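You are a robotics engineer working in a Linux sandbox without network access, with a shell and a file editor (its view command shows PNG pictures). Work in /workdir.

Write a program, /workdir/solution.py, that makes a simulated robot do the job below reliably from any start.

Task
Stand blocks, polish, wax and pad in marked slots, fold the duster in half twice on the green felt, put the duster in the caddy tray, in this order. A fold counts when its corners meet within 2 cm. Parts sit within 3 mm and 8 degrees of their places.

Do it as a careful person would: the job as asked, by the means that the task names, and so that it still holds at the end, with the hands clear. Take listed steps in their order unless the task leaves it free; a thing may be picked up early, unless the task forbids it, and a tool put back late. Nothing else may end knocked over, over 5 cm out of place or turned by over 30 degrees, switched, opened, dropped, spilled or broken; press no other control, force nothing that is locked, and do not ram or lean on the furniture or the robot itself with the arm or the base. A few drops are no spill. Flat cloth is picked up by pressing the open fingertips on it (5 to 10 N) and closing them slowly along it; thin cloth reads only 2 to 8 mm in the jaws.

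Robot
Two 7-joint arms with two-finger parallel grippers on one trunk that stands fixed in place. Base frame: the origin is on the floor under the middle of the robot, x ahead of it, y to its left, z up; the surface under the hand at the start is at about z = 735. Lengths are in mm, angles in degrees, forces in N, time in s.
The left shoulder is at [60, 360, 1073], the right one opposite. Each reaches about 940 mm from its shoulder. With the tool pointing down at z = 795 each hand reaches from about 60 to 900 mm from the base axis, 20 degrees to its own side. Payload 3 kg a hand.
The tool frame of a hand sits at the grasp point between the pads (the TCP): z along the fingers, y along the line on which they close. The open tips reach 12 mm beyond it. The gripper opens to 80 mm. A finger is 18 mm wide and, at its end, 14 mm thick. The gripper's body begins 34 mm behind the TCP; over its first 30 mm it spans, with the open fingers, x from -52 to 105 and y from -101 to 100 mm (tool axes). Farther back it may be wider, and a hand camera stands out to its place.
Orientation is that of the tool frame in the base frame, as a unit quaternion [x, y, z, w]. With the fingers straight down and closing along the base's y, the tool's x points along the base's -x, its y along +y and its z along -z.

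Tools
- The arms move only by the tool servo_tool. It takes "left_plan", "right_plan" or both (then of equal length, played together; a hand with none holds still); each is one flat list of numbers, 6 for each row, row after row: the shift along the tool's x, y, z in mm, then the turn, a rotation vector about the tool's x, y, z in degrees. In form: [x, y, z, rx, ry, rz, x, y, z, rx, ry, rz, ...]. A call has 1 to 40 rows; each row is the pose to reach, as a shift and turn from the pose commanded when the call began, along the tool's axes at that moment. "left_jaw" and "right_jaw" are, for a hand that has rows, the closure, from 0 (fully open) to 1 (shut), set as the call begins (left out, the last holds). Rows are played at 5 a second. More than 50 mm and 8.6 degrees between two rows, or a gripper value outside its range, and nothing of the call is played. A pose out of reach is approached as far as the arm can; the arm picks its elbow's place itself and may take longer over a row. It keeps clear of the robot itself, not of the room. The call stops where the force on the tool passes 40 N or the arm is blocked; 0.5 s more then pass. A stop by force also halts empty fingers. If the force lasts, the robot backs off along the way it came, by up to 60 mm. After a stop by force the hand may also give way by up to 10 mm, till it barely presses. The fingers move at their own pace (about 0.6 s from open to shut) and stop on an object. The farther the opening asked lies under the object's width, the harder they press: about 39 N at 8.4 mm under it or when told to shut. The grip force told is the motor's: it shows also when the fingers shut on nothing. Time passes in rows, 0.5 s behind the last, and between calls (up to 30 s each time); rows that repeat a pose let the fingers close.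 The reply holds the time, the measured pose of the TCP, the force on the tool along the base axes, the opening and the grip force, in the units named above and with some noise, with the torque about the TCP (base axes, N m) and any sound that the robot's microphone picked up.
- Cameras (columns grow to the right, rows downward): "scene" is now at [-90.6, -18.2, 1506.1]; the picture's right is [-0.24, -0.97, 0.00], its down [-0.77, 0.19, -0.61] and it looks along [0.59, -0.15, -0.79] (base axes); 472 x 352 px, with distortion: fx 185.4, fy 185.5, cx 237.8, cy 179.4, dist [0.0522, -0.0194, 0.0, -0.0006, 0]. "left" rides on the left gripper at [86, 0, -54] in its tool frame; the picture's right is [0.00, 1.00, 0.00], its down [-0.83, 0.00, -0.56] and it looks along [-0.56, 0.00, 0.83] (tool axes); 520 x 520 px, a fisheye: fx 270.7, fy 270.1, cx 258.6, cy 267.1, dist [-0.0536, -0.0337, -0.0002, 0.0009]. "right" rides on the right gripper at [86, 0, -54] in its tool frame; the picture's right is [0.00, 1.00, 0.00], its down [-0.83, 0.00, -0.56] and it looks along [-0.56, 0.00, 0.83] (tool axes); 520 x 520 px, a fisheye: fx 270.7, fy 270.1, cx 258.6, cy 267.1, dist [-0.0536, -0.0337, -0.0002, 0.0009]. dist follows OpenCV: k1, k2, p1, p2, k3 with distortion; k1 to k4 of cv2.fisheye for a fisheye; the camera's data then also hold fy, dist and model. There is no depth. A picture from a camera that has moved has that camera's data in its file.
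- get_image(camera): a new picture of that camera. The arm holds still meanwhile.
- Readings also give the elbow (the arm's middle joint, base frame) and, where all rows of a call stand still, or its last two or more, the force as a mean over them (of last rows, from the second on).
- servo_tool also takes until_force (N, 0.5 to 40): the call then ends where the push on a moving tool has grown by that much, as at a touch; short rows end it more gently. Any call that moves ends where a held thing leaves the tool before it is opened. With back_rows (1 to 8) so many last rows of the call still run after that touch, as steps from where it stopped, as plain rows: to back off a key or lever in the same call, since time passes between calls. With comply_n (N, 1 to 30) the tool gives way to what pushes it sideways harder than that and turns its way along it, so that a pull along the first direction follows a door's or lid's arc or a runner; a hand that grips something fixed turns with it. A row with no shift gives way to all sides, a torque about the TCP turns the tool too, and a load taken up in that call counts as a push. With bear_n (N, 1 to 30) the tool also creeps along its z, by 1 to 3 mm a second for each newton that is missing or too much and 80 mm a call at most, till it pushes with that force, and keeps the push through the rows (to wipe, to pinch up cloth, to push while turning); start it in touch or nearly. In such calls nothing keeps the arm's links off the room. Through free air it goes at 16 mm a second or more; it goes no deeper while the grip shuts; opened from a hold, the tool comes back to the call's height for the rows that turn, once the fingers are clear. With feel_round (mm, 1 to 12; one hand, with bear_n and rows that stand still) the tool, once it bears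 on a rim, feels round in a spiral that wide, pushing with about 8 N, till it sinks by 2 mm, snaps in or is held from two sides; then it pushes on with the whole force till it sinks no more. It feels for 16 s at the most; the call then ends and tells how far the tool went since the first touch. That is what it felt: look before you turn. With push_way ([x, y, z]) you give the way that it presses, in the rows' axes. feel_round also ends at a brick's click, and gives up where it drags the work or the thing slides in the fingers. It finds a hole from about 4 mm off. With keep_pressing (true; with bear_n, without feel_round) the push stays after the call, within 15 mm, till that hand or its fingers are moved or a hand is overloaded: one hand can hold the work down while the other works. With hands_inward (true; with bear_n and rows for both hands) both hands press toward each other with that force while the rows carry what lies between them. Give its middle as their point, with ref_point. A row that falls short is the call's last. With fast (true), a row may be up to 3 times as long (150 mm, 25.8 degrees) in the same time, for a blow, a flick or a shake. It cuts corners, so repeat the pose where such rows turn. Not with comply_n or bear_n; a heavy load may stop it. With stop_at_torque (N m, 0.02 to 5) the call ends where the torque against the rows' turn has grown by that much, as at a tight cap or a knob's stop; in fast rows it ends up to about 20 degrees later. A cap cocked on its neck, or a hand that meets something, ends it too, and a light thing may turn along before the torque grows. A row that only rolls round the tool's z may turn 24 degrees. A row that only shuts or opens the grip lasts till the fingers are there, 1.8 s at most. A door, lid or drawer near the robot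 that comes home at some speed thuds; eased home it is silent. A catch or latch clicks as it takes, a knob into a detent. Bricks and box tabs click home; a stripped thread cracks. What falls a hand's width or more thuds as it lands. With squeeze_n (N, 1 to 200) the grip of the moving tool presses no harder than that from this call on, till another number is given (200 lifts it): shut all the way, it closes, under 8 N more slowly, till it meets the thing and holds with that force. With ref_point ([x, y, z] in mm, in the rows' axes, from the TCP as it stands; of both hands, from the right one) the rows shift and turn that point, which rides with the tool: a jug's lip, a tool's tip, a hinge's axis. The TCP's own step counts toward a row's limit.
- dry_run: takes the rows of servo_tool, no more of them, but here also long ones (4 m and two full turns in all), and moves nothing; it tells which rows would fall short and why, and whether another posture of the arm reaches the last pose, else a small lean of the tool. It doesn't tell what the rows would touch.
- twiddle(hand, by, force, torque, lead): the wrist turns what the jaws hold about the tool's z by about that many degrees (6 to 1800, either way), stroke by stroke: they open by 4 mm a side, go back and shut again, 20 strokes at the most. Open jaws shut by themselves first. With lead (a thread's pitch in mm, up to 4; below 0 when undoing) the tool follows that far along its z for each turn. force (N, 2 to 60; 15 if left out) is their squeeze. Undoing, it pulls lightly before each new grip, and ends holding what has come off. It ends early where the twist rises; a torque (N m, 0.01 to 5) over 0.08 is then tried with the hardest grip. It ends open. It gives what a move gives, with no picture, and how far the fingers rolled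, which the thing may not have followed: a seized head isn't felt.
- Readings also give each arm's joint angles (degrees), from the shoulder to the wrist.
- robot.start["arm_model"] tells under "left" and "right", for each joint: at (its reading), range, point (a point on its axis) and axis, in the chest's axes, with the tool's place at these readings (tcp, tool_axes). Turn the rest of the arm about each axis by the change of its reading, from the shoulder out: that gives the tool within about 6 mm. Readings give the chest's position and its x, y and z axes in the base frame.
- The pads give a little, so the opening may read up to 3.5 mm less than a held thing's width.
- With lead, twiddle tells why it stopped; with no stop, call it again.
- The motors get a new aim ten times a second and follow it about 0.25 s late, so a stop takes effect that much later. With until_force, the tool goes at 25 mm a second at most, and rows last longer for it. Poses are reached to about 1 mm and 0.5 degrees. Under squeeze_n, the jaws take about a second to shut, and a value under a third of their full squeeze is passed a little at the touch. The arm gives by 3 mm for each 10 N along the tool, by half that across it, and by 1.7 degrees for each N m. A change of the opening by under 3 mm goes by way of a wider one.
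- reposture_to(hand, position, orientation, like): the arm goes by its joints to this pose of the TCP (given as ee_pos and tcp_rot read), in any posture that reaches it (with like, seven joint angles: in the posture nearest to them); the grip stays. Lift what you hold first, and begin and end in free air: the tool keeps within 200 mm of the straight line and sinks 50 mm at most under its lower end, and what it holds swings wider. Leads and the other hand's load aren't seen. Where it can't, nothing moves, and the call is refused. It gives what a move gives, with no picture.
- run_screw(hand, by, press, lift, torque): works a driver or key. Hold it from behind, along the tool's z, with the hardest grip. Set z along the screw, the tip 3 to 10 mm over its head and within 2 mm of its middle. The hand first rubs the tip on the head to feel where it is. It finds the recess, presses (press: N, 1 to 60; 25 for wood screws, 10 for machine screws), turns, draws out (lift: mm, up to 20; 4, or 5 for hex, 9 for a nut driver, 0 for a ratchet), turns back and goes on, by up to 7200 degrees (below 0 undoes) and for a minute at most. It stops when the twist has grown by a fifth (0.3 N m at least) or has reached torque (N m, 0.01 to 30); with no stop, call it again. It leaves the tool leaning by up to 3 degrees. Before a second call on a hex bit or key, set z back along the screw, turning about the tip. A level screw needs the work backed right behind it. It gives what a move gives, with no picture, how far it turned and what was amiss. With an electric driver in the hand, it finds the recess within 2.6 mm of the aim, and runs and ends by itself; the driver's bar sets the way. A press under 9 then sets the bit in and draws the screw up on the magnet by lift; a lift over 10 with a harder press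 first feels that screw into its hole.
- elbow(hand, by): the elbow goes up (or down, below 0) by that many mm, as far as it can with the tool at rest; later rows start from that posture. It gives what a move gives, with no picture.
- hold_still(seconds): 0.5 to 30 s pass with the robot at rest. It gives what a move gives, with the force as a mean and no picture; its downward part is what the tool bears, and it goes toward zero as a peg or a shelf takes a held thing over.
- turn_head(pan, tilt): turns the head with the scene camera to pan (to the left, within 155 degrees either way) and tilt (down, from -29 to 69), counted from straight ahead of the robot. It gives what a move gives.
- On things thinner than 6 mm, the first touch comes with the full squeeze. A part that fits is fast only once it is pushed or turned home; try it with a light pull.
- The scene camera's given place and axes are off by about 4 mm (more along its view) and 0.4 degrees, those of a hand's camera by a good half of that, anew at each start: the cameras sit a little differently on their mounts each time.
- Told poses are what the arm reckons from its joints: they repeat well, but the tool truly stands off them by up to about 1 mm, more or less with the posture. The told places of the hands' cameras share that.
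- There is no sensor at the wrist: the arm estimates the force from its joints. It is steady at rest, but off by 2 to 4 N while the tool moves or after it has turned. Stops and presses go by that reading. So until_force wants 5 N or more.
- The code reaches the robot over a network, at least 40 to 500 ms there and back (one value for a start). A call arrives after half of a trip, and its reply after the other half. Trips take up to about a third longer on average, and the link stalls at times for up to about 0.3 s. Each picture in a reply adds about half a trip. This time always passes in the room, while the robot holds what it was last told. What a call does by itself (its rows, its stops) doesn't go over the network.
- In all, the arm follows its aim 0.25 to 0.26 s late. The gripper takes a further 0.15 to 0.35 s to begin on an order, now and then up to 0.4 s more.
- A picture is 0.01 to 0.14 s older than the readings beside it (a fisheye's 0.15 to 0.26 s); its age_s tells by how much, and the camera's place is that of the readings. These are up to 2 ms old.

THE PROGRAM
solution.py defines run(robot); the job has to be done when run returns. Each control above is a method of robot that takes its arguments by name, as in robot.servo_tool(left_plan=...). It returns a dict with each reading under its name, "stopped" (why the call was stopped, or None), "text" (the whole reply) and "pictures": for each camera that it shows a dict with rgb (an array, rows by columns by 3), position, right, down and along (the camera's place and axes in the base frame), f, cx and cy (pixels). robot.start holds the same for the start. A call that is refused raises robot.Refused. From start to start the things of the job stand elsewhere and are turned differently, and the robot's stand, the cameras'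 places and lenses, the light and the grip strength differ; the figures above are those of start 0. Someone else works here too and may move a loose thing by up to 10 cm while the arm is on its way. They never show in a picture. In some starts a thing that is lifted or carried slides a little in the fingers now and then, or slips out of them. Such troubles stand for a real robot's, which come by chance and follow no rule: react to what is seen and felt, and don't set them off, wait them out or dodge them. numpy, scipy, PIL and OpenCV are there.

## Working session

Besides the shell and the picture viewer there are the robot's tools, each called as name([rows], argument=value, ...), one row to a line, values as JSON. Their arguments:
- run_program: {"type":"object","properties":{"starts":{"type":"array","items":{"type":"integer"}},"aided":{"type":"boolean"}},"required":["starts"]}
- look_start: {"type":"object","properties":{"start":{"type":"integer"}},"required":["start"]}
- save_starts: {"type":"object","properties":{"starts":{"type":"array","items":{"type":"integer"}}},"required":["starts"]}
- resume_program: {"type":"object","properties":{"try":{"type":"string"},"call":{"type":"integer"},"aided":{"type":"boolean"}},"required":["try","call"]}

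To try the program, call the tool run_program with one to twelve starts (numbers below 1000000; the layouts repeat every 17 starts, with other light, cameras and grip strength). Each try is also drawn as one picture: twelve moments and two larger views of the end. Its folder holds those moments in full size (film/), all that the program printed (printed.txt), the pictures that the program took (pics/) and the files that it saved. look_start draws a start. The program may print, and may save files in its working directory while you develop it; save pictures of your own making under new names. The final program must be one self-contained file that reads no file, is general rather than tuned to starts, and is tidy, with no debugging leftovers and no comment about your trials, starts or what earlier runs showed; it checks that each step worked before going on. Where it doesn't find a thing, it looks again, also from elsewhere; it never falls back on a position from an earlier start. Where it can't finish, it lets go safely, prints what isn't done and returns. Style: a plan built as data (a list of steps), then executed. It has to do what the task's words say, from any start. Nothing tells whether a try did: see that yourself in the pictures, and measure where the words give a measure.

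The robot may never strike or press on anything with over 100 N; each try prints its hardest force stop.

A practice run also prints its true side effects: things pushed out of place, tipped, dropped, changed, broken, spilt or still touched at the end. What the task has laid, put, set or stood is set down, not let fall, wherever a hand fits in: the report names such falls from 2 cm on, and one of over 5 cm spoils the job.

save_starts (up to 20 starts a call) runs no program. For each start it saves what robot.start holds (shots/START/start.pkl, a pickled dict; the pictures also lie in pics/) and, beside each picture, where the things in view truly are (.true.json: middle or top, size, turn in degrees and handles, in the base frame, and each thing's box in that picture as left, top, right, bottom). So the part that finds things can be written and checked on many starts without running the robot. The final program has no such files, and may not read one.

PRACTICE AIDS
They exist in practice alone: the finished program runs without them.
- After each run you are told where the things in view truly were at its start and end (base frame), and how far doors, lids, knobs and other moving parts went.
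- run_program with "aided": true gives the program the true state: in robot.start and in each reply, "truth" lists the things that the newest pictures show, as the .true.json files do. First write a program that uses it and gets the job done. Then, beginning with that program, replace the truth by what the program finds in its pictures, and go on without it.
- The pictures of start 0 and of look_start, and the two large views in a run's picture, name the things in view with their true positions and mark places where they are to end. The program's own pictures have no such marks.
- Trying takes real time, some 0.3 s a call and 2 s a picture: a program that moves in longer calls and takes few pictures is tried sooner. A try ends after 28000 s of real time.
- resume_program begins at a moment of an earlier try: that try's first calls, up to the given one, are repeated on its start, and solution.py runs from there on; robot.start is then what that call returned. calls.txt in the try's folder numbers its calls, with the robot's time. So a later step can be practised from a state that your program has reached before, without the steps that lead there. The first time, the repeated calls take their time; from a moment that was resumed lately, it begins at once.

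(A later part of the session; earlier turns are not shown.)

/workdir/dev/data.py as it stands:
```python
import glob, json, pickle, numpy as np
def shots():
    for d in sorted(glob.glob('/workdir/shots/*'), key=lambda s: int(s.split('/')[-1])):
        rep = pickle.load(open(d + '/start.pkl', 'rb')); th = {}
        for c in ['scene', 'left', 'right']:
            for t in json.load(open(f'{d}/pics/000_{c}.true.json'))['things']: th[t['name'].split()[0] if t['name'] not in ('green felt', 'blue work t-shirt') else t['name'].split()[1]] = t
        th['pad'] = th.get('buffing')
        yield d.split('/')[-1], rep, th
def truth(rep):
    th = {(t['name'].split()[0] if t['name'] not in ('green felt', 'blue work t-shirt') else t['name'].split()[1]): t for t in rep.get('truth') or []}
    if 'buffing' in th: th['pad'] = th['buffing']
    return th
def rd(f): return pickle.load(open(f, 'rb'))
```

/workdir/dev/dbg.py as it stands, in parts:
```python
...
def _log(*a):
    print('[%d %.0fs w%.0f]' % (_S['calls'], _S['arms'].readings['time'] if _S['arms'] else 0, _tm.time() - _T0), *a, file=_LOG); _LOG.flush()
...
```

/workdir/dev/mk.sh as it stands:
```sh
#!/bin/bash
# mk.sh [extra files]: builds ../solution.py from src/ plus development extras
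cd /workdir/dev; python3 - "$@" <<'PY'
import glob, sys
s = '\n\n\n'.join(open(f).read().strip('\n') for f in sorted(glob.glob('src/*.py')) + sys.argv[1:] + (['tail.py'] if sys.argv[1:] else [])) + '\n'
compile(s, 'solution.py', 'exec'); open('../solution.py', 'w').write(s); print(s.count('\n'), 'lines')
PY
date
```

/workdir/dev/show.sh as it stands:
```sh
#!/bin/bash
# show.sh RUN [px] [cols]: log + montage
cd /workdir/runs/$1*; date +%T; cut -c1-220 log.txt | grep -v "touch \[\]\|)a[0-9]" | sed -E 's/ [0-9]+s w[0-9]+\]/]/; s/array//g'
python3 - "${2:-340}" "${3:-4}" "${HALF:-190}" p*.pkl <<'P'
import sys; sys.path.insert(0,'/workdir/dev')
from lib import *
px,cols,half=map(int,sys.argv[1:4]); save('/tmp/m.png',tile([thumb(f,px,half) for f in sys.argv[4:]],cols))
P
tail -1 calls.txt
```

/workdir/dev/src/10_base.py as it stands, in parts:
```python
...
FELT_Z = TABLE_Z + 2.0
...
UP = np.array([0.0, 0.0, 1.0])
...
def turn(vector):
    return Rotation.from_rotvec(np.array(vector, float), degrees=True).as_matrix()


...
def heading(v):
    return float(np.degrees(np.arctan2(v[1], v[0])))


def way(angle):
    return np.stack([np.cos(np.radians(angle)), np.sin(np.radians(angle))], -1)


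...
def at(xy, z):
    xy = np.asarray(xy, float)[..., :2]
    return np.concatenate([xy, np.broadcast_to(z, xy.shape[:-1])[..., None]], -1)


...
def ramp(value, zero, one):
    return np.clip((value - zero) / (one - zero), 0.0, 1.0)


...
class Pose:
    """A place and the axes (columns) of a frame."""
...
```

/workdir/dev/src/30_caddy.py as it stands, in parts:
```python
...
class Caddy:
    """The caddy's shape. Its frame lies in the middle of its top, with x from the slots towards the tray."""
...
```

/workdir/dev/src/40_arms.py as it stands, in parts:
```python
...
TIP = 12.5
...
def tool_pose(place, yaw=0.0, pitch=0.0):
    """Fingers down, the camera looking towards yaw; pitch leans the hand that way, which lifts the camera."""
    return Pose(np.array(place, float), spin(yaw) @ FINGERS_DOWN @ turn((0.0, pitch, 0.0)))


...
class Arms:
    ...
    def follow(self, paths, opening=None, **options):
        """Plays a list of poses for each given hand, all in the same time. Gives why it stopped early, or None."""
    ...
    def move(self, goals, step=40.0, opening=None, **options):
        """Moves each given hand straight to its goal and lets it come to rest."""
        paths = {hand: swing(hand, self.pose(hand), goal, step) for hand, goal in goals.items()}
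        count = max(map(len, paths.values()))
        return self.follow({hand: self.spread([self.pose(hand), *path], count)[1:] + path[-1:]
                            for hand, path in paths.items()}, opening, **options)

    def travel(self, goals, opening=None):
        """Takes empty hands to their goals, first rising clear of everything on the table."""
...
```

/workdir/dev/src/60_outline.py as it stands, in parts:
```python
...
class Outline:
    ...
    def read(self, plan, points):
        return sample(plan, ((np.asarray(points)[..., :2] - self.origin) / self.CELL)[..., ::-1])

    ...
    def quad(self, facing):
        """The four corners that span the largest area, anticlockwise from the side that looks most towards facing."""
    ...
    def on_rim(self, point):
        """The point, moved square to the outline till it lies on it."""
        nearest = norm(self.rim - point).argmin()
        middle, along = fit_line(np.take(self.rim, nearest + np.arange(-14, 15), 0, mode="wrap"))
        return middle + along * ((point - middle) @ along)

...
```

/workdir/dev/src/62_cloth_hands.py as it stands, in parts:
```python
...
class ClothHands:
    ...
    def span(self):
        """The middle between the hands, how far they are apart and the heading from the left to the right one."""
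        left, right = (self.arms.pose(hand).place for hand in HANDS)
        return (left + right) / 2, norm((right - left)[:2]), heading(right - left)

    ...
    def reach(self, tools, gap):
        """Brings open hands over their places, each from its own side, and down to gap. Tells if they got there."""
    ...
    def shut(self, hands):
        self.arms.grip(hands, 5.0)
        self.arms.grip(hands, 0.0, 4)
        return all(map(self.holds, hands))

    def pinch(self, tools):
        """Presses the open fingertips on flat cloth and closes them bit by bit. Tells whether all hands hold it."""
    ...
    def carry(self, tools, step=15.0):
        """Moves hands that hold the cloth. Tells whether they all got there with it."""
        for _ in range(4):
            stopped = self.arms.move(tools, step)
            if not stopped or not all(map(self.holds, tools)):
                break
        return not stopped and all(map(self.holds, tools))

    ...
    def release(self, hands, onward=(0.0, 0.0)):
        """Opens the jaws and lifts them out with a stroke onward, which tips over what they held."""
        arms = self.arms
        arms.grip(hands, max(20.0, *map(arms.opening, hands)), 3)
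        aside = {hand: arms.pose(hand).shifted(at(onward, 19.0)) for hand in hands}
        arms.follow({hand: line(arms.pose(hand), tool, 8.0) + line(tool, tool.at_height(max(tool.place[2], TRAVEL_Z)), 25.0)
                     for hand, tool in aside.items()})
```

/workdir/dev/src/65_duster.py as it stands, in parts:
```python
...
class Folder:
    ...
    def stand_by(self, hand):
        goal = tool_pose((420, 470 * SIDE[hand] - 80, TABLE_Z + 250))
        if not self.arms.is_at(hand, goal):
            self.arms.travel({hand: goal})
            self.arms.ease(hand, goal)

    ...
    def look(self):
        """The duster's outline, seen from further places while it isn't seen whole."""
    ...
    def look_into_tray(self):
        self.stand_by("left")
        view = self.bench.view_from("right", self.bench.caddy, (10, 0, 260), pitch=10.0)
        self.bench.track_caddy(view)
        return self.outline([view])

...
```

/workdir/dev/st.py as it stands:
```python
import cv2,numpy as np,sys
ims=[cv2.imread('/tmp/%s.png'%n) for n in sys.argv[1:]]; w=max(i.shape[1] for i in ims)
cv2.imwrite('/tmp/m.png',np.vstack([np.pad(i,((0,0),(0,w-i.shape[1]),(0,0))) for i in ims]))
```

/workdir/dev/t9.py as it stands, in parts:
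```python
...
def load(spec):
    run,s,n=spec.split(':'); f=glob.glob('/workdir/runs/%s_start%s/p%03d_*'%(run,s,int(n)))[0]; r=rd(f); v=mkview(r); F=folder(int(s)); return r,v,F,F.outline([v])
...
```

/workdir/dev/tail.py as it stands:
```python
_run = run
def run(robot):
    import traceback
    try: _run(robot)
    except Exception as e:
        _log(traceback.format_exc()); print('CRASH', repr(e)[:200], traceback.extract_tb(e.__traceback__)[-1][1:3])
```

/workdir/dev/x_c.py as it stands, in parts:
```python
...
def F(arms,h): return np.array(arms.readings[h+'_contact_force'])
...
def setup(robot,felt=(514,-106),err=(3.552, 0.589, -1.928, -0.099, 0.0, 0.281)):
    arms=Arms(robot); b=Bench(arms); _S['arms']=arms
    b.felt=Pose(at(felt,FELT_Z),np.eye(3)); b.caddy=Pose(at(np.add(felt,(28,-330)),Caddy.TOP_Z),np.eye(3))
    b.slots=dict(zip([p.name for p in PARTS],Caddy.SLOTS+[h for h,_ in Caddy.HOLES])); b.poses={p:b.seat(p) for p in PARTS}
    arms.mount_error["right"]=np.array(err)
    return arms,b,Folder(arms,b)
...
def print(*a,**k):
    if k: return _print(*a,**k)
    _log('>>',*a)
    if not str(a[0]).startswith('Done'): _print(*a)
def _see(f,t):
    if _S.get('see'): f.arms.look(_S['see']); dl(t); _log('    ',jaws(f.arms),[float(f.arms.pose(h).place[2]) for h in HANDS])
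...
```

```bash
cd /workdir/dev; HALF=130 ./show.sh 073 400 4; cat lib.py; python3 - <<'E'
import pickle,glob
f=sorted(glob.glob('/workdir/runs/073*/p*.pkl'))[0]
d=pickle.load(open(f,'rb'))
print([t for t in d['truth'] if t['name']=='duster'])
E
```

```text
06:45:15
[2] look 0.27 open 0.25 top 753.0 [[518,107,744],[509,103,742],[522,107,738],[509,86,737]] 01:10 02:7 12:14 03:23 13:17 23:24
[2] [451.  -44.3] 0.21053613890164746
[4] reach True [([0.3, 1.2, 1.9])]
[5] down open 0.25 top 753.0 [[518,107,744],[509,103,742],[522,107,738],[509,86,737]] 01:10 02:7 12:14 03:23 13:17 23:24
[5]      [(19.8, 0.0), (44.2, 0.0)] [984.1, 755.3]
[8] w14 open 0.26 top 754.0 [[518,105,744],[509,103,742],[522,107,738],[509,86,737]] 01:9 02:7 12:14 03:22 13:17 23:24
[8]      [(19.8, 0.1), (14.1, 0.0)] [984.1, 756.4]
[11] shut False ([(0.0, 25.2)], [([450., -30., 758.])])
[12] after shut open 0.26 top 754.0 [[518,105,744],[509,103,742],[522,107,738],[509,86,737]] 01:9 02:7 12:14 03:22 13:17 23:24
[12]      [(19.8, 0.1), (0.0, 25.2)] [984.1, 757.7]
279 536.9 s get_image
import glob as _g
for _f in sorted(_g.glob('/workdir/dev/src/*.py')): exec(compile(open(_f).read(), _f, 'exec'))
from data import *
from vis import save, tile
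np.set_printoptions(suppress=True, precision=2, linewidth=200)
def mkview(rep, cam=None, fix=np.zeros(6)):
    cam = cam or next(iter(rep['pictures']))
    if cam == 'scene': return View(rep['pictures'][cam])
    p = rep['pictures'][cam]
    if cam + '_ee_pos' in rep:
        return View(p, Pose(np.array(rep[cam + '_ee_pos']), Rotation.from_quat(rep[cam + '_tcp_rot']).as_matrix()), rep[cam + '_width'], rep.get('fix', fix))
    A = np.array([p['right'], p['down'], p['along']]).T @ np.array([[0, 1, 0], [-.8269, 0, -.5623], [-.5623, 0, .8269]])
    return View(p, Pose(p['position'] - A @ [85.2, 0.2, -54.4], A), rep.get('w', 80), fix)
def draw(view, pts, im=None, col=(255, 0, 255), k=2):
    im = cv2.resize(view.rgb, None, fx=k, fy=k, interpolation=cv2.INTER_CUBIC) if im is None else im
    for u, v in view.project(pts): cv2.circle(im, (int(round((u + .5) * k - .5)), int(round((v + .5) * k - .5))), 1, col, -1)
    return im
def thumb(f,px=340,half=190,tag=None):
    r=rd(f); v=mkview(r); t=truth(r).get('duster') if r.get('truth') else None
    if 'view_from' in f:
        c=np.array(t['centre'][:2]) if t else v.eye.place[:2]+(20,0)
        g=np.linspace(half,-half,px); im=sample(v.rgb,v.project(at(c+grid(g,g),FELT_Z+3))).copy()
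        for i,k in enumerate(t['own_corners'] if t else []):
            k=np.array(k); k=v.eye.place+(k-v.eye.place)*(FELT_Z+3-v.eye.place[2])/(k[2]-v.eye.place[2])
            q=((half-(k[:2]-c))/(2*half)*(px-1))[::-1].round().astype(int); cv2.circle(im,tuple(map(int,q)),2,(255,0,0),-1); cv2.putText(im,str(i),(int(q[0])+4,int(q[1])),0,.4,(255,0,0))
    elif '_see' in f: im=cv2.resize(v.rgb[250:450,160:360],(px,px),interpolation=cv2.INTER_CUBIC)
    else: im=cv2.resize(v.rgb[100:500,100:500],(px,px),interpolation=cv2.INTER_AREA)
    cv2.putText(im,tag or f.split('/')[-1][1:4],(2,11),0,.42,(255,255,255)); return im
[{'name': 'duster', 'centre': [451.0, 34.0, 740.0], 'corners': [[375.0, 104.0, 738.0], [377.0, -42.0, 741.0], [525.0, -41.0, 748.0], [522.0, 107.0, 738.0]], 'top_z': 753.0, 'own_corners': [[518.0, 107.0, 744.0], [509.0, 103.0, 742.0], [522.0, 107.0, 738.0], [509.0, 86.0, 737.0]], 'lies_open': 0.25}]
```

View /tmp/m.png

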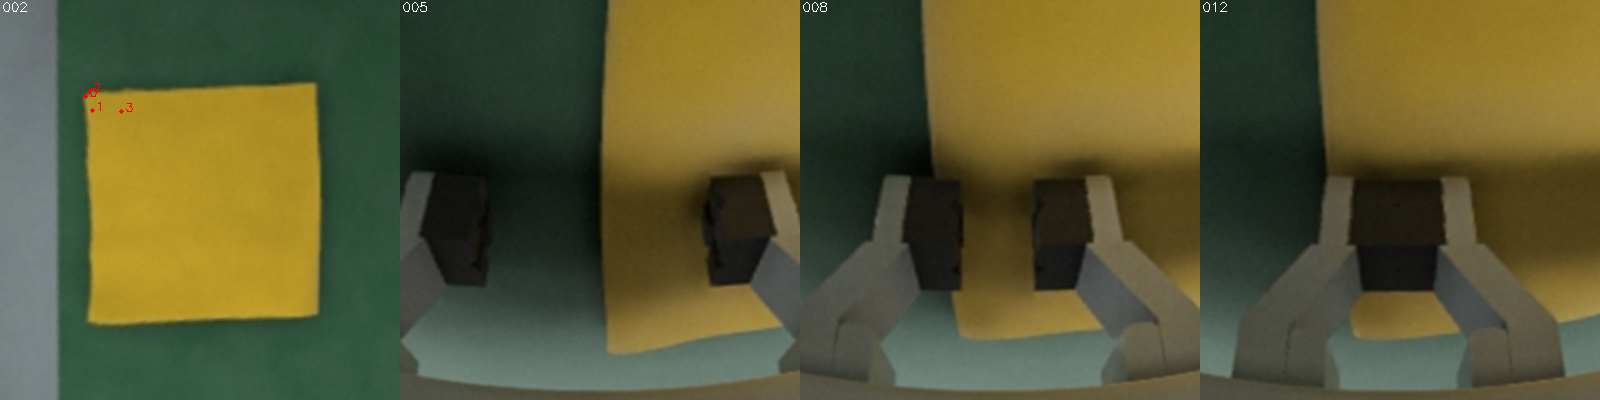

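```bash
cd /workdir/dev; cat > x_e.py <<'E'
V=1
def put(f):
    H,a=f.hands,f.arms; o=f.look(); tray=f.bench.caddy@Pose(Caddy.TRAY,np.eye(3))
    first,second=(c.tip for c in o.quad(-90)[:2]); fold,yaw=o.on_rim((first+second)/2),heading(second-first)
    tw={1:0,2:90}[V]
    tool=lambda b,z=0.0: tool_pose(at(fold+b*way(yaw-90),z),yaw+tw); _S['see']='right'; _log(fold,yaw)
    if not H.pinch({'right':tool({1:-11,2:-7}[V])}): return
    for i,p in enumerate([tool(10,FELT_Z+48),*(tray@tool_pose((0,y,z),tw) for y,z in ((170,59),(60,59),(-10,44),(-65,21)))]):
        H.carry({'right':p},14.0)
        if i in (1,): _see(f,'p%d'%i)
    H.release(['right'],-20*tray.axes[:2,1]); f.look_into_tray()
def run(robot):
    arms,b,f=setup(robot,(464,-56),[0.206, 0.777, -1.511, -0.072, 0.09, 0.065]); put(f)
E
./mk.sh dbg.py x_c.py x_e.py
```

```text
2150 lines
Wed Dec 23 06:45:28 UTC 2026
```

resume_program(try="071_start45", call=267, aided=true)

```text
start 45: the program ran to its end; ended at 558 s after 22 calls; force stops 0; side effects: none; picture: runs/074_start45/film.png
truly, at the start (base frame, mm): purple sanding block middle [378.0, 11.0, 767.0], turned 9.0 degrees; red sanding block middle [509.0, 240.0, 765.0], turned -142.0 degrees; orange sanding block middle [416.0, 279.0, 765.0], turned 173.0 degrees; green sanding block middle [484.0, 55.0, 767.0], turned 94.0 degrees; blue sanding block middle [489.0, 173.0, 765.0], turned -102.0 degrees; polish bottle middle [570.0, 246.0, 782.0], turned -79.0 degrees; wax tin middle [401.0, 190.0, 762.0], turned 154.0 degrees; buffing pad middle [311.0, 203.0, 773.0], turned -74.0 degrees; duster middle [684.0, 224.0, 752.0], its own corners [[620.0, 305.0, 736.0], [704.0, 322.0, 746.0], [693.0, 132.0, 736.0],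 [584.0, 206.0, 736.0]], 26% lying open; green felt top [464.0, -56.0, 737.0], turned 90.0 degrees; caddy tray top [576.0, -386.0, 741.0], turned -90.0 degrees; finishing caddy middle [492.0, -386.0, 752.0], turned -90.0 degrees
truly, at the end (base frame, mm): purple sanding block middle [341.0, -292.0, 773.0], turned -90.0 degrees; red sanding block middle [342.0, -339.0, 773.0], turned 90.0 degrees; orange sanding block middle [342.0, -386.0, 773.0], turned 90.0 degrees; green sanding block middle [341.0, -433.0, 773.0], turned 90.0 degrees; blue sanding block middle [342.0, -480.0, 773.0], turned 91.0 degrees; polish bottle middle [420.0, -309.0, 790.0], turned -78.0 degrees; wax tin middle [421.0, -386.0, 770.0], turned 133.0 degrees; buffing pad middle [421.0, -464.0, 781.0], turned -74.0 degrees; duster middle [573.0, -380.0, 745.0], its own corners [[638.0, -327.0, 746.0], [618.0, -299.0, 747.0], [634.0, -295.0, 744.0], [633.0, -298.0, 742.0]], 28% lying open; green felt top [464.0, -56.0, 737.0], turned 90.0 degrees; caddy tray top [576.0, -386.0, 741.0], turned -90.0 degrees; finishing caddy middle [492.0, -386.0, 752.0], turned -90.0 degrees
```

```bash
cd /workdir/dev; HALF=130 ./show.sh 074 330 5; cp /tmp/m.png /tmp/a.png; sed -i 's/^V=1/V=2/' x_e.py; ./mk.sh dbg.py x_c.py x_e.py
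```

```text
06:47:46
[2] look 0.28 open 0.25 top 753.0 [[518,107,744],[509,103,742],[522,107,738],[509,86,737]] 01:10 02:7 12:14 03:23 13:17 23:24
[2] [451.2 -44.5] 0.16070980847165137
[4] reach True [([0.2, 1.1, 1.9])]
[11] shut True ([(1.9, 31.4)], [([451., -33., 754.])])
[12] after shut open 0.26 top 766.0 [[518,88,744],[507,102,743],[522,107,738],[509,86,737]] 01:17 02:20 12:16 03:11 13:17 23:24
[12]      [(19.8, 0.1), (1.9, 31.4)] [984.3, 754.0]
[15] p1 open 0.24 top 798.0 [[606,-95,743],[583,-75,743],[595,-66,738],[589,-87,737]] 01:30 02:31 12:15 03:19 13:14 23:21
[15]      [(19.8, 0.1), (1.9, 32.1)] [984.3, 800.0]
[22] track_caddy (V) -> True P([ 492.5 -386.6  769. ] [-0.  -0.   0.1])
[22] look 0.29 open 0.28 top 769.0 [[638,-327,746],[618,-299,747],[634,-295,744],[633,-298,742]] 01:34 02:32 12:16 03:29 13:15 23:3
289 557.5 s get_image
2150 lines
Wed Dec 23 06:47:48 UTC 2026
```

resume_program(try="071_start45", call=267, aided=true)

```text
start 45: the program ran to its end; ended at 608 s after 45 calls; force stops 0; side effects: none; picture: runs/075_start45/film.png
truly, at the start (base frame, mm): purple sanding block middle [378.0, 11.0, 767.0], turned 9.0 degrees; red sanding block middle [509.0, 240.0, 765.0], turned -142.0 degrees; orange sanding block middle [416.0, 279.0, 765.0], turned 173.0 degrees; green sanding block middle [484.0, 55.0, 767.0], turned 94.0 degrees; blue sanding block middle [489.0, 173.0, 765.0], turned -102.0 degrees; polish bottle middle [570.0, 246.0, 782.0], turned -79.0 degrees; wax tin middle [401.0, 190.0, 762.0], turned 154.0 degrees; buffing pad middle [311.0, 203.0, 773.0], turned -74.0 degrees; duster middle [684.0, 224.0, 752.0], its own corners [[620.0, 305.0, 736.0], [704.0, 322.0, 746.0], [693.0, 132.0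, 736.0], [584.0, 206.0, 736.0]], 26% lying open; green felt top [464.0, -56.0, 737.0], turned 90.0 degrees; caddy tray top [576.0, -386.0, 741.0], turned -90.0 degrees; finishing caddy middle [492.0, -386.0, 752.0], turned -90.0 degrees
truly, at the end (base frame, mm): purple sanding block middle [341.0, -292.0, 773.0], turned -90.0 degrees; red sanding block middle [342.0, -339.0, 773.0], turned 90.0 degrees; orange sanding block middle [342.0, -386.0, 773.0], turned 90.0 degrees; green sanding block middle [341.0, -433.0, 773.0], turned 90.0 degrees; blue sanding block middle [342.0, -480.0, 773.0], turned 91.0 degrees; polish bottle middle [420.0, -309.0, 790.0], turned -78.0 degrees; wax tin middle [421.0, -386.0, 770.0], turned 133.0 degrees; buffing pad middle [421.0, -464.0, 781.0], turned -74.0 degrees; duster middle [574.0, -393.0, 751.0], its own corners [[655.0, -366.0, 742.0], [625.0, -328.0, 745.0], [637.0, -318.0, 742.0], [629.0, -313.0, 742.0]], 22% lying open; green felt top [464.0, -56.0, 737.0], turned 90.0 degrees; caddy tray top [576.0, -386.0, 741.0], turned -90.0 degrees; finishing caddy middle [492.0, -386.0, 752.0], turned -90.0 degrees
```

```bash
cd /workdir/dev; HALF=130 ./show.sh 075 330 5; python3 st.py a m
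```

```text
06:53:02
[2] look 0.28 open 0.25 top 753.0 [[518,107,744],[509,103,742],[522,107,738],[509,86,737]] 01:10 02:7 12:14 03:23 13:17 23:24
[2] [451.2 -44.5] 0.16070980847165137
[4] reach True [([0. , 0.4, 1.5])]
[11] shut True ([(6.4, 19.4)], [([451., -37., 756.])])
[12] after shut open 0.25 top 762.0 [[527,92,742],[508,103,742],[522,107,738],[509,86,737]] 01:21 02:16 12:15 03:19 13:17 23:24
[12]      [(19.8, 0.0), (6.4, 19.4)] [984.3, 756.5]
[22] shut True ([(8.0, 10.6)], [([451., -37., 754.])])
[23] after shut open 0.25 top 763.0 [[528,84,745],[507,105,742],[521,107,738],[509,86,737]] 01:29 02:25 12:14 03:20 13:19 23:24
[23]      [(19.8, 0.0), (8.0, 10.6)] [984.3, 753.5]
[30]    stop: row 1 (right hand): LEFT [] [452. -36. 753.] 12.8/1N [ -4 -26   0 159   0  47  -5] [ 17  32  18 132 -29  19 -30]
[32]    stop: row 2 (right hand): LEFT [] [452. -36. 754.] 8.0/0N [ -4 -26   0 159   0  47  -5] [ 17  32  18 132 -28  19 -31]
[34] shut True ([(2.6, 32.2)], [([452., -36., 755.])])
[35] after shut open 0.22 top 775.0 [[527,62,740],[506,92,742],[521,97,738],[508,83,738]] 01:36 02:35 12:16 03:28 13:10 23:19
[35]      [(19.8, 0.0), (2.6, 32.2)] [984.3, 754.8]
[38] p1 open 0.2 top 817.0 [[637,-135,738],[598,-97,741],[612,-85,738],[600,-102,738]] 01:54 02:55 12:18 03:49 13:6 23:20
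[38]      [(19.8, 0.0), (2.6, 32.1)] [984.3, 800.7]
[45] track_caddy (V) -> True P([ 493.1 -387.   768.9] [-0.  -0.   0.3])
[45] look 0.23 open 0.22 top 784.0 [[655,-366,742],[625,-328,745],[637,-318,742],[629,-313,742]] 01:48 02:51 12:15 03:59 13:15 23:9
312 607.8 s get_image
```

View /tmp/m.png

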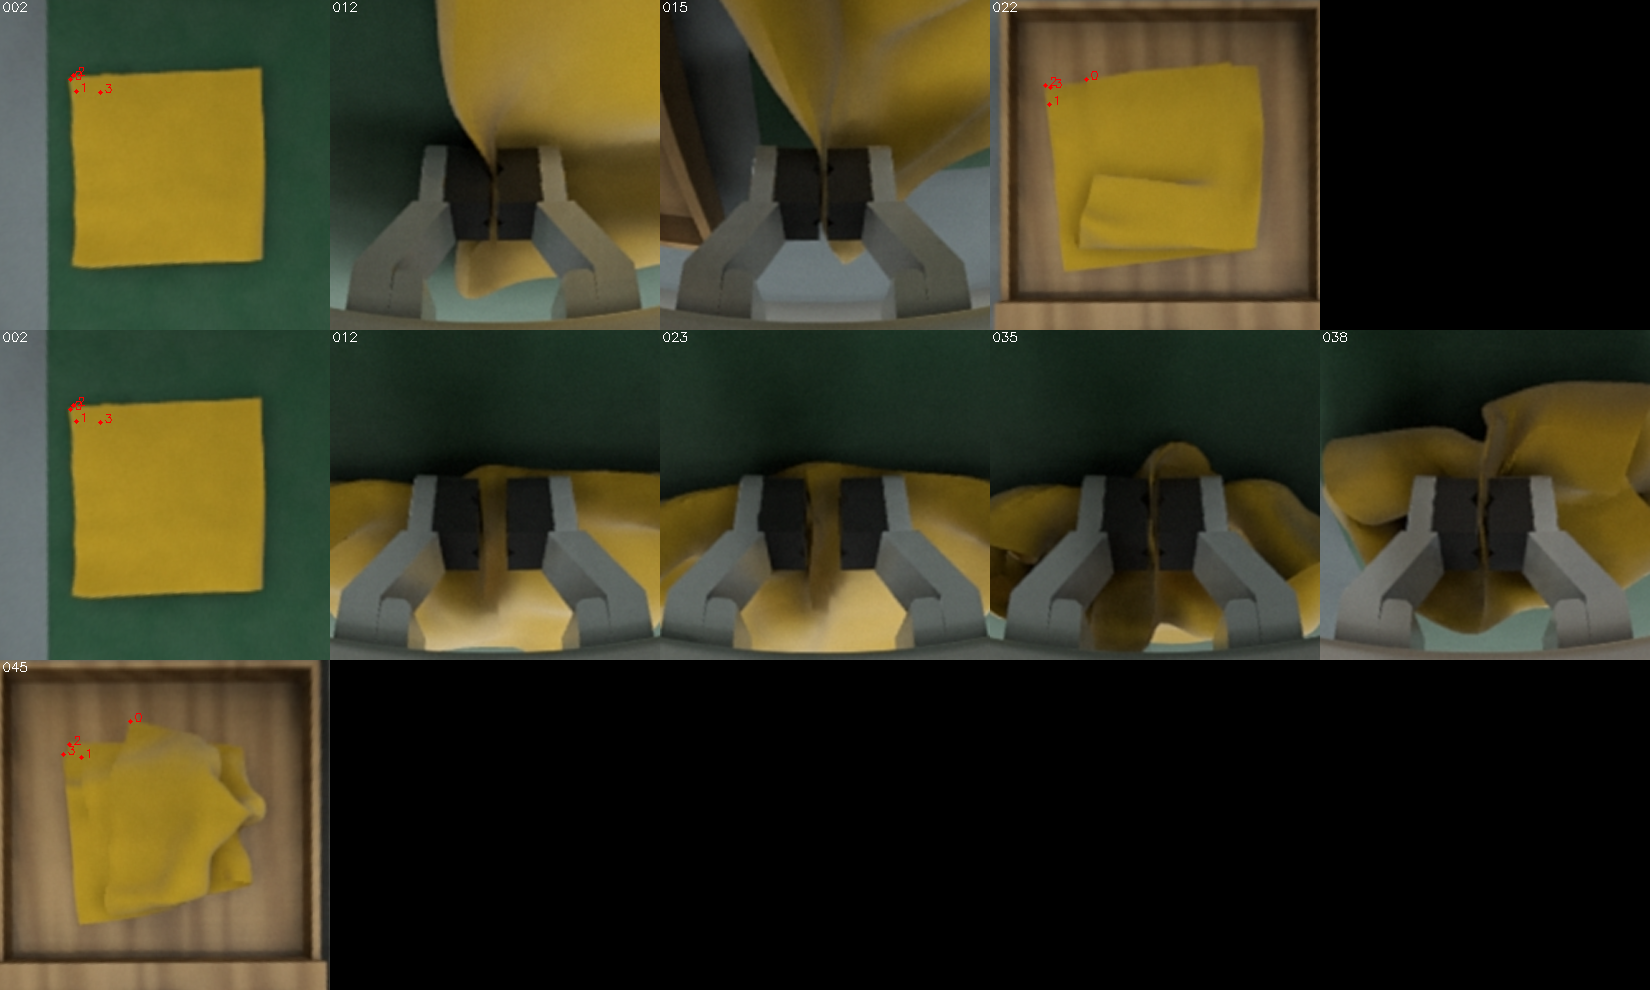

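```bash
cd /workdir/dev
cat > x_e.py <<'E'
V=3
def route(f,tool0):
    H=f.hands; tray=f.bench.caddy@Pose(Caddy.TRAY,np.eye(3))
    for i,p in enumerate([tool0,*(tray@tool_pose((0,y,z)) for y,z in ((170,59),(60,59),(-10,44),(-65,21)))]):
        H.carry({'right':p},14.0)
        if i in (1,): _see(f,'p%d'%i)
    H.release(['right'],-20*tray.axes[:2,1]); f.look_into_tray()
def put(f):
    H,a=f.hands,f.arms; o=f.look()
    first,second=(c.tip for c in o.quad(-90)[:2]); fold,yaw=o.on_rim((first+second)/2),heading(second-first)
    def tool(b,h,w=0,roll=0):
        t=tool_pose(at(fold+b*way(yaw-90),FELT_Z+h+(w/2+14)*np.sin(np.radians(roll))),yaw)
        return Pose(t.place,turn(at(way(yaw),0.)*roll)@t.axes)@Pose(-TIP*UP,np.eye(3))
    _S['see']='right'
    H.reach({'right':tool(-19,0)},10.0); a.move({'right':tool(-19,0.3,44,5)},5.0); _see(f,'down')
    for w,h,r in ((37,0.5,5),(32,4,4),(27,8,2),(20,11,0),(12,12,0),(8,10,0)):
        a.move({'right':tool(-19,h,w,r)},5.0,w)
        if w in (27,12): _see(f,'w%d'%w)
    if H.shut(['right']): route(f,tool(10,36))
def fold2(f):
    H,a=f.hands,f.arms; mid,gap,axis=H.span(); R=gap/2
    H.release(['left']); f.stand_by('left')
    def T(phi):
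        h=np.interp(phi,(0,8,25,60,110,160,180),(0,30,60,60,30,22,10)); r=np.sqrt(R*R-h*h)-6*ramp(phi,0,30)*ramp(phi,185,150)
        return tool_pose(at(mid[:2]+r*way(axis+phi),FELT_Z+19+h),axis+180+phi*160/180)
    a.follow({'right':[T(p) for p in np.linspace(0,180,25)[1:]]}); _S['see']='right'; _see(f,'end')
    H.release(['right']); side(f,mid); f.look()
def side(f,mid):
    f.arms.travel({'right':tool_pose(at(mid[:2]+(0,-50),FELT_Z+60),90,-15)},80); f.arms.look('right')
def run(robot):
    arms,b,f=setup(robot,(464,-56),[0.206, 0.777, -1.511, -0.072, 0.09, 0.065]); {3:put,4:fold2}[V](f)
E
./mk.sh dbg.py x_c.py x_e.py
```

```text
2168 lines
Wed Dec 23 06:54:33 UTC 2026
```

resume_program(try="071_start45", call=267, aided=true)

```text
start 45: the program ran to its end; ended at 561 s after 27 calls; force stops 0; side effects: none; picture: runs/076_start45/film.png
truly, at the start (base frame, mm): purple sanding block middle [378.0, 11.0, 767.0], turned 9.0 degrees; red sanding block middle [509.0, 240.0, 765.0], turned -142.0 degrees; orange sanding block middle [416.0, 279.0, 765.0], turned 173.0 degrees; green sanding block middle [484.0, 55.0, 767.0], turned 94.0 degrees; blue sanding block middle [489.0, 173.0, 765.0], turned -102.0 degrees; polish bottle middle [570.0, 246.0, 782.0], turned -79.0 degrees; wax tin middle [401.0, 190.0, 762.0], turned 154.0 degrees; buffing pad middle [311.0, 203.0, 773.0], turned -74.0 degrees; duster middle [684.0, 224.0, 752.0], its own corners [[620.0, 305.0, 736.0], [704.0, 322.0, 746.0], [693.0, 132.0, 736.0], [584.0, 206.0, 736.0]], 26% lying open; green felt top [464.0, -56.0, 737.0], turned 90.0 degrees; caddy tray top [576.0, -386.0, 741.0], turned -90.0 degrees; finishing caddy middle [492.0, -386.0, 752.0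], turned -90.0 degrees
truly, at the end (base frame, mm): purple sanding block middle [341.0, -292.0, 773.0], turned -90.0 degrees; red sanding block middle [342.0, -339.0, 773.0], turned 90.0 degrees; orange sanding block middle [342.0, -386.0, 773.0], turned 90.0 degrees; green sanding block middle [341.0, -433.0, 773.0], turned 90.0 degrees; blue sanding block middle [342.0, -480.0, 773.0], turned 91.0 degrees; polish bottle middle [420.0, -309.0, 790.0], turned -78.0 degrees; wax tin middle [421.0, -386.0, 770.0], turned 133.0 degrees; buffing pad middle [421.0, -464.0, 781.0], turned -74.0 degrees; duster middle [576.0, -394.0, 744.0], its own corners [[642.0, -331.0, 748.0], [633.0, -330.0, 746.0], [646.0, -314.0, 743.0], [643.0, -314.0, 742.0]], 27% lying open; green felt top [464.0, -56.0, 737.0], turned 90.0 degrees; caddy tray top [576.0, -386.0, 741.0], turned -90.0 degrees; finishing caddy middle [492.0, -386.0, 752.0], turned -90.0 degrees
```

```bash
cd /workdir/dev; HALF=130 ./show.sh 076 280 7; cp /tmp/m.png /tmp/a.png; sed -i 's/^V=3/V=4/' x_e.py; ./mk.sh dbg.py x_c.py x_e.py
```

```text
06:57:11
[2] look 0.27 open 0.25 top 753.0 [[518,107,744],[509,103,742],[522,107,738],[509,86,737]] 01:10 02:7 12:14 03:23 13:17 23:24
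[4] reach True [([0.3, 1. , 1.7])]
[6] down open 0.25 top 753.0 [[518,107,744],[509,103,742],[522,107,738],[509,86,737]] 01:10 02:7 12:14 03:23 13:17 23:24
[6]      [(19.8, 0.1), (44.2, 0.1)] [984.3, 753.3]
[10] w27 open 0.25 top 754.0 [[518,107,744],[509,103,742],[522,107,738],[509,86,737]] 01:10 02:7 12:14 03:23 13:17 23:24
[10]      [(19.8, 0.0), (26.9, 0.0)] [984.3, 759.2]
[12]    stop: row 2 (right hand): LEFT [] [451. -26. 761.] 13.4/5N [ -4 -26   0 159   0  47  -5] [ 26  31  12 131 -18  20  53]
[13] w12 open 0.25 top 761.0 [[518,99,744],[508,99,743],[522,106,738],[509,86,737]] 01:10 02:10 12:16 03:17 13:14 23:23
[13]      [(19.8, 0.0), (13.4, 5.3)] [984.3, 761.2]
[15]    stop: row 1 (right hand): LEFT [] [451. -26. 760.] 4.5/3N [ -4 -26   0 159   0  47  -5] [ 26  31  12 132 -19  19  54]
[16] shut True ([(2.6, 32.1)], [([451., -26., 760.])])
[17] after shut open 0.25 top 763.0 [[518,94,743],[508,96,742],[522,105,738],[509,86,737]] 01:10 02:12 12:17 03:13 13:11 23:23
[17]      [(19.8, 0.2), (2.6, 32.1)] [984.3, 760.1]
[20] p1 open 0.22 top 803.0 [[622,-101,743],[612,-102,742],[621,-84,738],[610,-103,738]] 01:10 02:17 12:20 03:13 13:4 23:21
[20]      [(19.8, 0.2), (2.6, 31.6)] [984.3, 800.4]
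[27] track_caddy (V) -> True P([ 492.8 -386.7  768.9] [-0.  -0.   0.1])
[27] look 0.28 open 0.27 top 757.0 [[642,-331,748],[633,-330,746],[646,-314,743],[643,-314,742]] 01:9 02:18 12:20 03:18 13:19 23:3
294 560.9 s get_image
2168 lines
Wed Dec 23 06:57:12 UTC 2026
```

resume_program(try="067_start45", call=248, aided=true)

```text
start 45: the program ran to its end; ended at 522 s after 12 calls; force stops 0; side effects: none; picture: runs/077_start45/film.png
truly, at the start (base frame, mm): purple sanding block middle [378.0, 11.0, 767.0], turned 9.0 degrees; red sanding block middle [509.0, 240.0, 765.0], turned -142.0 degrees; orange sanding block middle [416.0, 279.0, 765.0], turned 173.0 degrees; green sanding block middle [484.0, 55.0, 767.0], turned 94.0 degrees; blue sanding block middle [489.0, 173.0, 765.0], turned -102.0 degrees; polish bottle middle [570.0, 246.0, 782.0], turned -79.0 degrees; wax tin middle [401.0, 190.0, 762.0], turned 154.0 degrees; buffing pad middle [311.0, 203.0, 773.0], turned -74.0 degrees; duster middle [684.0, 224.0, 752.0], its own corners [[620.0, 305.0, 736.0], [704.0, 322.0, 746.0], [693.0, 132.0, 736.0], [584.0, 206.0, 736.0]], 26% lying open; green felt top [464.0, -56.0, 737.0], turned 90.0 degrees; caddy tray top [576.0, -386.0, 741.0], turned -90.0 degrees; finishing caddy middle [492.0, -386.0, 752.0], turned -90.0 degrees
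truly, at the end (base frame, mm): purple sanding block middle [341.0, -292.0, 773.0], turned -90.0 degrees; red sanding block middle [342.0, -339.0, 773.0], turned 90.0 degrees; orange sanding block middle [342.0, -386.0, 773.0], turned 90.0 degrees; green sanding block middle [341.0, -433.0, 773.0], turned 90.0 degrees; blue sanding block middle [342.0, -480.0, 773.0], turned 91.0 degrees; polish bottle middle [420.0, -309.0, 790.0], turned -78.0 degrees; wax tin middle [421.0, -386.0, 770.0], turned 133.0 degrees; buffing pad middle [421.0, -464.0, 781.0], turned -74.0 degrees; duster middle [450.0, 34.0, 740.0], its own corners [[515.0, 108.0, 744.0], [506.0, 104.0, 742.0], [522.0, 107.0, 738.0], [509.0, 86.0, 737.0]], 26% lying open; green felt top [464.0, -56.0, 737.0], turned 90.0 degrees; caddy tray top [576.0, -386.0, 741.0], turned -90.0 degrees; finishing caddy middle [492.0, -386.0, 752.0], turned -90.0 degrees
```

```bash
cd /workdir/dev; HALF=130 ./show.sh 077 440 4; python3 st.py a m
```

```text
06:59:25
[5] end open 0.25 top 764.0 [[515,108,744],[505,105,742],[522,107,738],[509,86,737]] 01:10 02:9 12:17 03:23 13:20 23:24
[5]      [(19.8, 0.1), (1.9, 31.6)] [984.8, 766.1]
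[12] look 0.28 open 0.26 top 753.0 [[515,108,744],[506,104,742],[522,107,738],[509,86,737]] 01:10 02:9 12:16 03:23 13:18 23:24
260 521.8 s get_image
```

View /tmp/m.png

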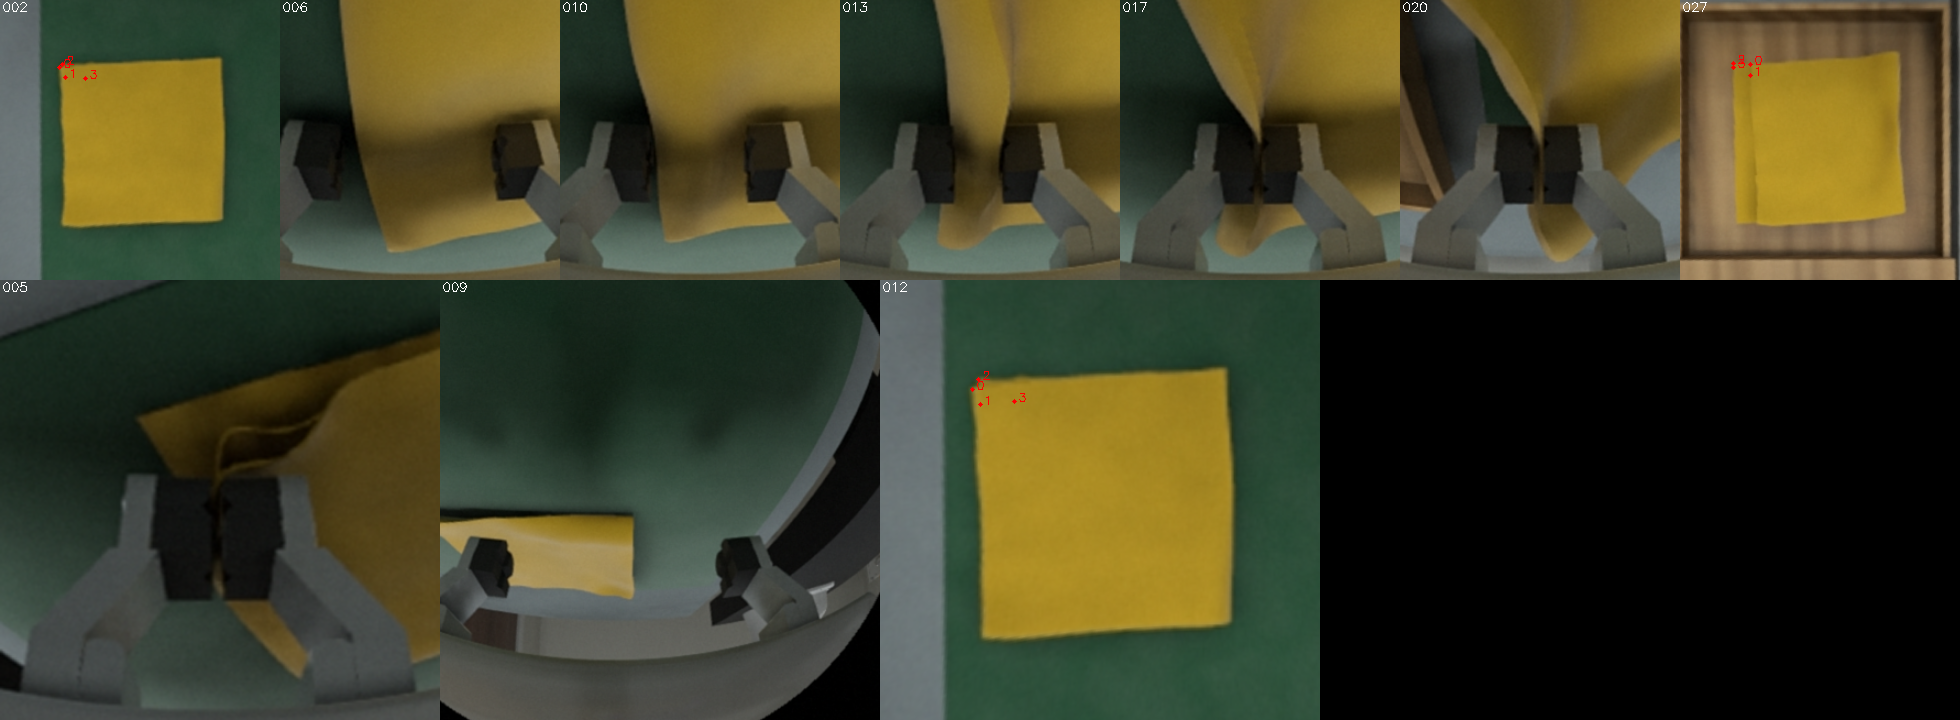

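```bash
cd /workdir/dev
python3 - <<'E'
s=open('x_e.py').read()
i=s.index('def put(f)'); j=s.index('def run(robot)')
s=s[:i]+'''def put(f):
    H,a=f.hands,f.arms; o=f.look()
    first,second=(c.tip for c in o.quad(-90)[:2]); fold,yaw=o.on_rim((first+second)/2),heading(second-first)
    def tool(b,h,w=0,roll=0):
        t=tool_pose(at(fold+b*way(yaw-90),FELT_Z+h),yaw)
        return Pose(t.place,turn(at(way(yaw),0.)*roll)@t.axes)@Pose(np.array([0,w/2,-TIP]),np.eye(3))
    _S['see']='right'
    a.travel({'right':tool(4,120,44,12)},44); a.move({'right':tool(4,20,44,12)},25.0); a.move({'right':tool(4,3.2,44,12)},6.0); _see(f,'down'); _log(F(a,'right'))
    for b,h,w,r in ((-2,3.5,38,12),(-6,9,32,20),(-11,15,24,28),(-16,19,15,32),(-21,20,5,32)):
        a.move({'right':tool(b,h,w,r)},8.0,w)
        if w in (24,15): _see(f,'w%d'%w)
    if H.shut(['right']): route(f,tool(10,36))
'''+s[j:].replace('{3:put,4:fold2}[V](f)','put(f)')
open('x_e.py','w').write(s)
E
./mk.sh dbg.py x_c.py x_e.py
```

```text
2158 lines
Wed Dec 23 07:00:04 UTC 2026
```

resume_program(try="071_start45", call=267, aided=true)

```text
start 45: the program ran to its end; ended at 560 s after 26 calls; force stops 0; side effects: none; picture: runs/078_start45/film.png
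truly, at the start (base frame, mm): purple sanding block middle [378.0, 11.0, 767.0], turned 9.0 degrees; red sanding block middle [509.0, 240.0, 765.0], turned -142.0 degrees; orange sanding block middle [416.0, 279.0, 765.0], turned 173.0 degrees; green sanding block middle [484.0, 55.0, 767.0], turned 94.0 degrees; blue sanding block middle [489.0, 173.0, 765.0], turned -102.0 degrees; polish bottle middle [570.0, 246.0, 782.0], turned -79.0 degrees; wax tin middle [401.0, 190.0, 762.0], turned 154.0 degrees; buffing pad middle [311.0, 203.0, 773.0], turned -74.0 degrees; duster middle [684.0, 224.0, 752.0], its own corners [[620.0, 305.0, 736.0], [704.0, 322.0, 746.0], [693.0, 132.0, 736.0], [584.0, 206.0, 736.0]], 26% lying open; green felt top [464.0, -56.0, 737.0], turned 90.0 degrees; caddy tray top [576.0, -386.0, 741.0], turned -90.0 degrees; finishing caddy middle [492.0, -386.0, 752.0], turned -90.0 degrees
truly, at the end (base frame, mm): purple sanding block middle [341.0, -292.0, 773.0], turned -90.0 degrees; red sanding block middle [342.0, -339.0, 773.0], turned 90.0 degrees; orange sanding block middle [342.0, -386.0, 773.0], turned 90.0 degrees; green sanding block middle [341.0, -433.0, 773.0], turned 90.0 degrees; blue sanding block middle [342.0, -480.0, 773.0], turned 91.0 degrees; polish bottle middle [420.0, -309.0, 790.0], turned -78.0 degrees; wax tin middle [421.0, -386.0, 770.0], turned 133.0 degrees; buffing pad middle [421.0, -464.0, 781.0], turned -74.0 degrees; duster middle [574.0, -385.0, 744.0], its own corners [[637.0, -308.0, 748.0], [630.0, -312.0, 746.0], [644.0, -312.0, 743.0], [641.0, -313.0, 742.0]], 26% lying open; green felt top [464.0, -56.0, 737.0], turned 90.0 degrees; caddy tray top [576.0, -386.0, 741.0], turned -90.0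 degrees; finishing caddy middle [492.0, -386.0, 752.0], turned -90.0 degrees
```

```bash
cd /workdir/dev; HALF=130 ./show.sh 078 280 7
```

```text
07:02:47
[2] look 0.28 open 0.25 top 753.0 [[518,107,744],[509,103,742],[522,107,738],[509,86,737]] 01:10 02:7 12:14 03:23 13:17 23:24
[6] down open 0.25 top 753.0 [[518,107,744],[509,103,742],[522,107,738],[509,86,737]] 01:10 02:7 12:14 03:23 13:17 23:24
[6]      [(19.8, 0.1), (44.2, 0.1)] [984.3, 757.0]
[6] [1.2 2.1 1.1]
[10] w24 open 0.25 top 756.0 [[518,107,744],[509,103,742],[522,107,738],[509,86,737]] 01:10 02:7 12:14 03:23 13:17 23:24
[10]      [(19.8, 0.0), (24.0, 0.0)] [984.3, 769.3]
[12] w15 open 0.24 top 758.0 [[518,107,744],[509,103,742],[522,107,738],[509,86,737]] 01:10 02:7 12:14 03:23 13:17 23:24
[12]      [(19.8, 0.0), (15.0, 0.0)] [984.3, 769.8]
[15] shut True ([(1.9, 32.2)], [([451., -28., 770.])])
[16] after shut open 0.23 top 765.0 [[518,108,744],[509,104,742],[522,107,738],[509,86,737]] 01:10 02:7 12:13 03:24 13:18 23:24
[16]      [(19.8, 0.0), (1.9, 32.2)] [984.3, 769.7]
[19] p1 open 0.22 top 791.0 [[607,-82,744],[599,-89,742],[612,-83,738],[603,-105,737]] 01:10 02:7 12:14 03:24 13:17 23:23
[19]      [(19.8, 0.0), (1.9, 31.8)] [984.4, 799.7]
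[26] track_caddy (V) -> True P([ 492.8 -386.7  768.9] [ 0.  -0.   0.2])
[26] look 0.28 open 0.26 top 755.0 [[637,-308,748],[630,-312,746],[644,-312,743],[641,-313,742]] 01:8 02:9 12:14 03:8 13:11 23:3
293 559.9 s get_image
```

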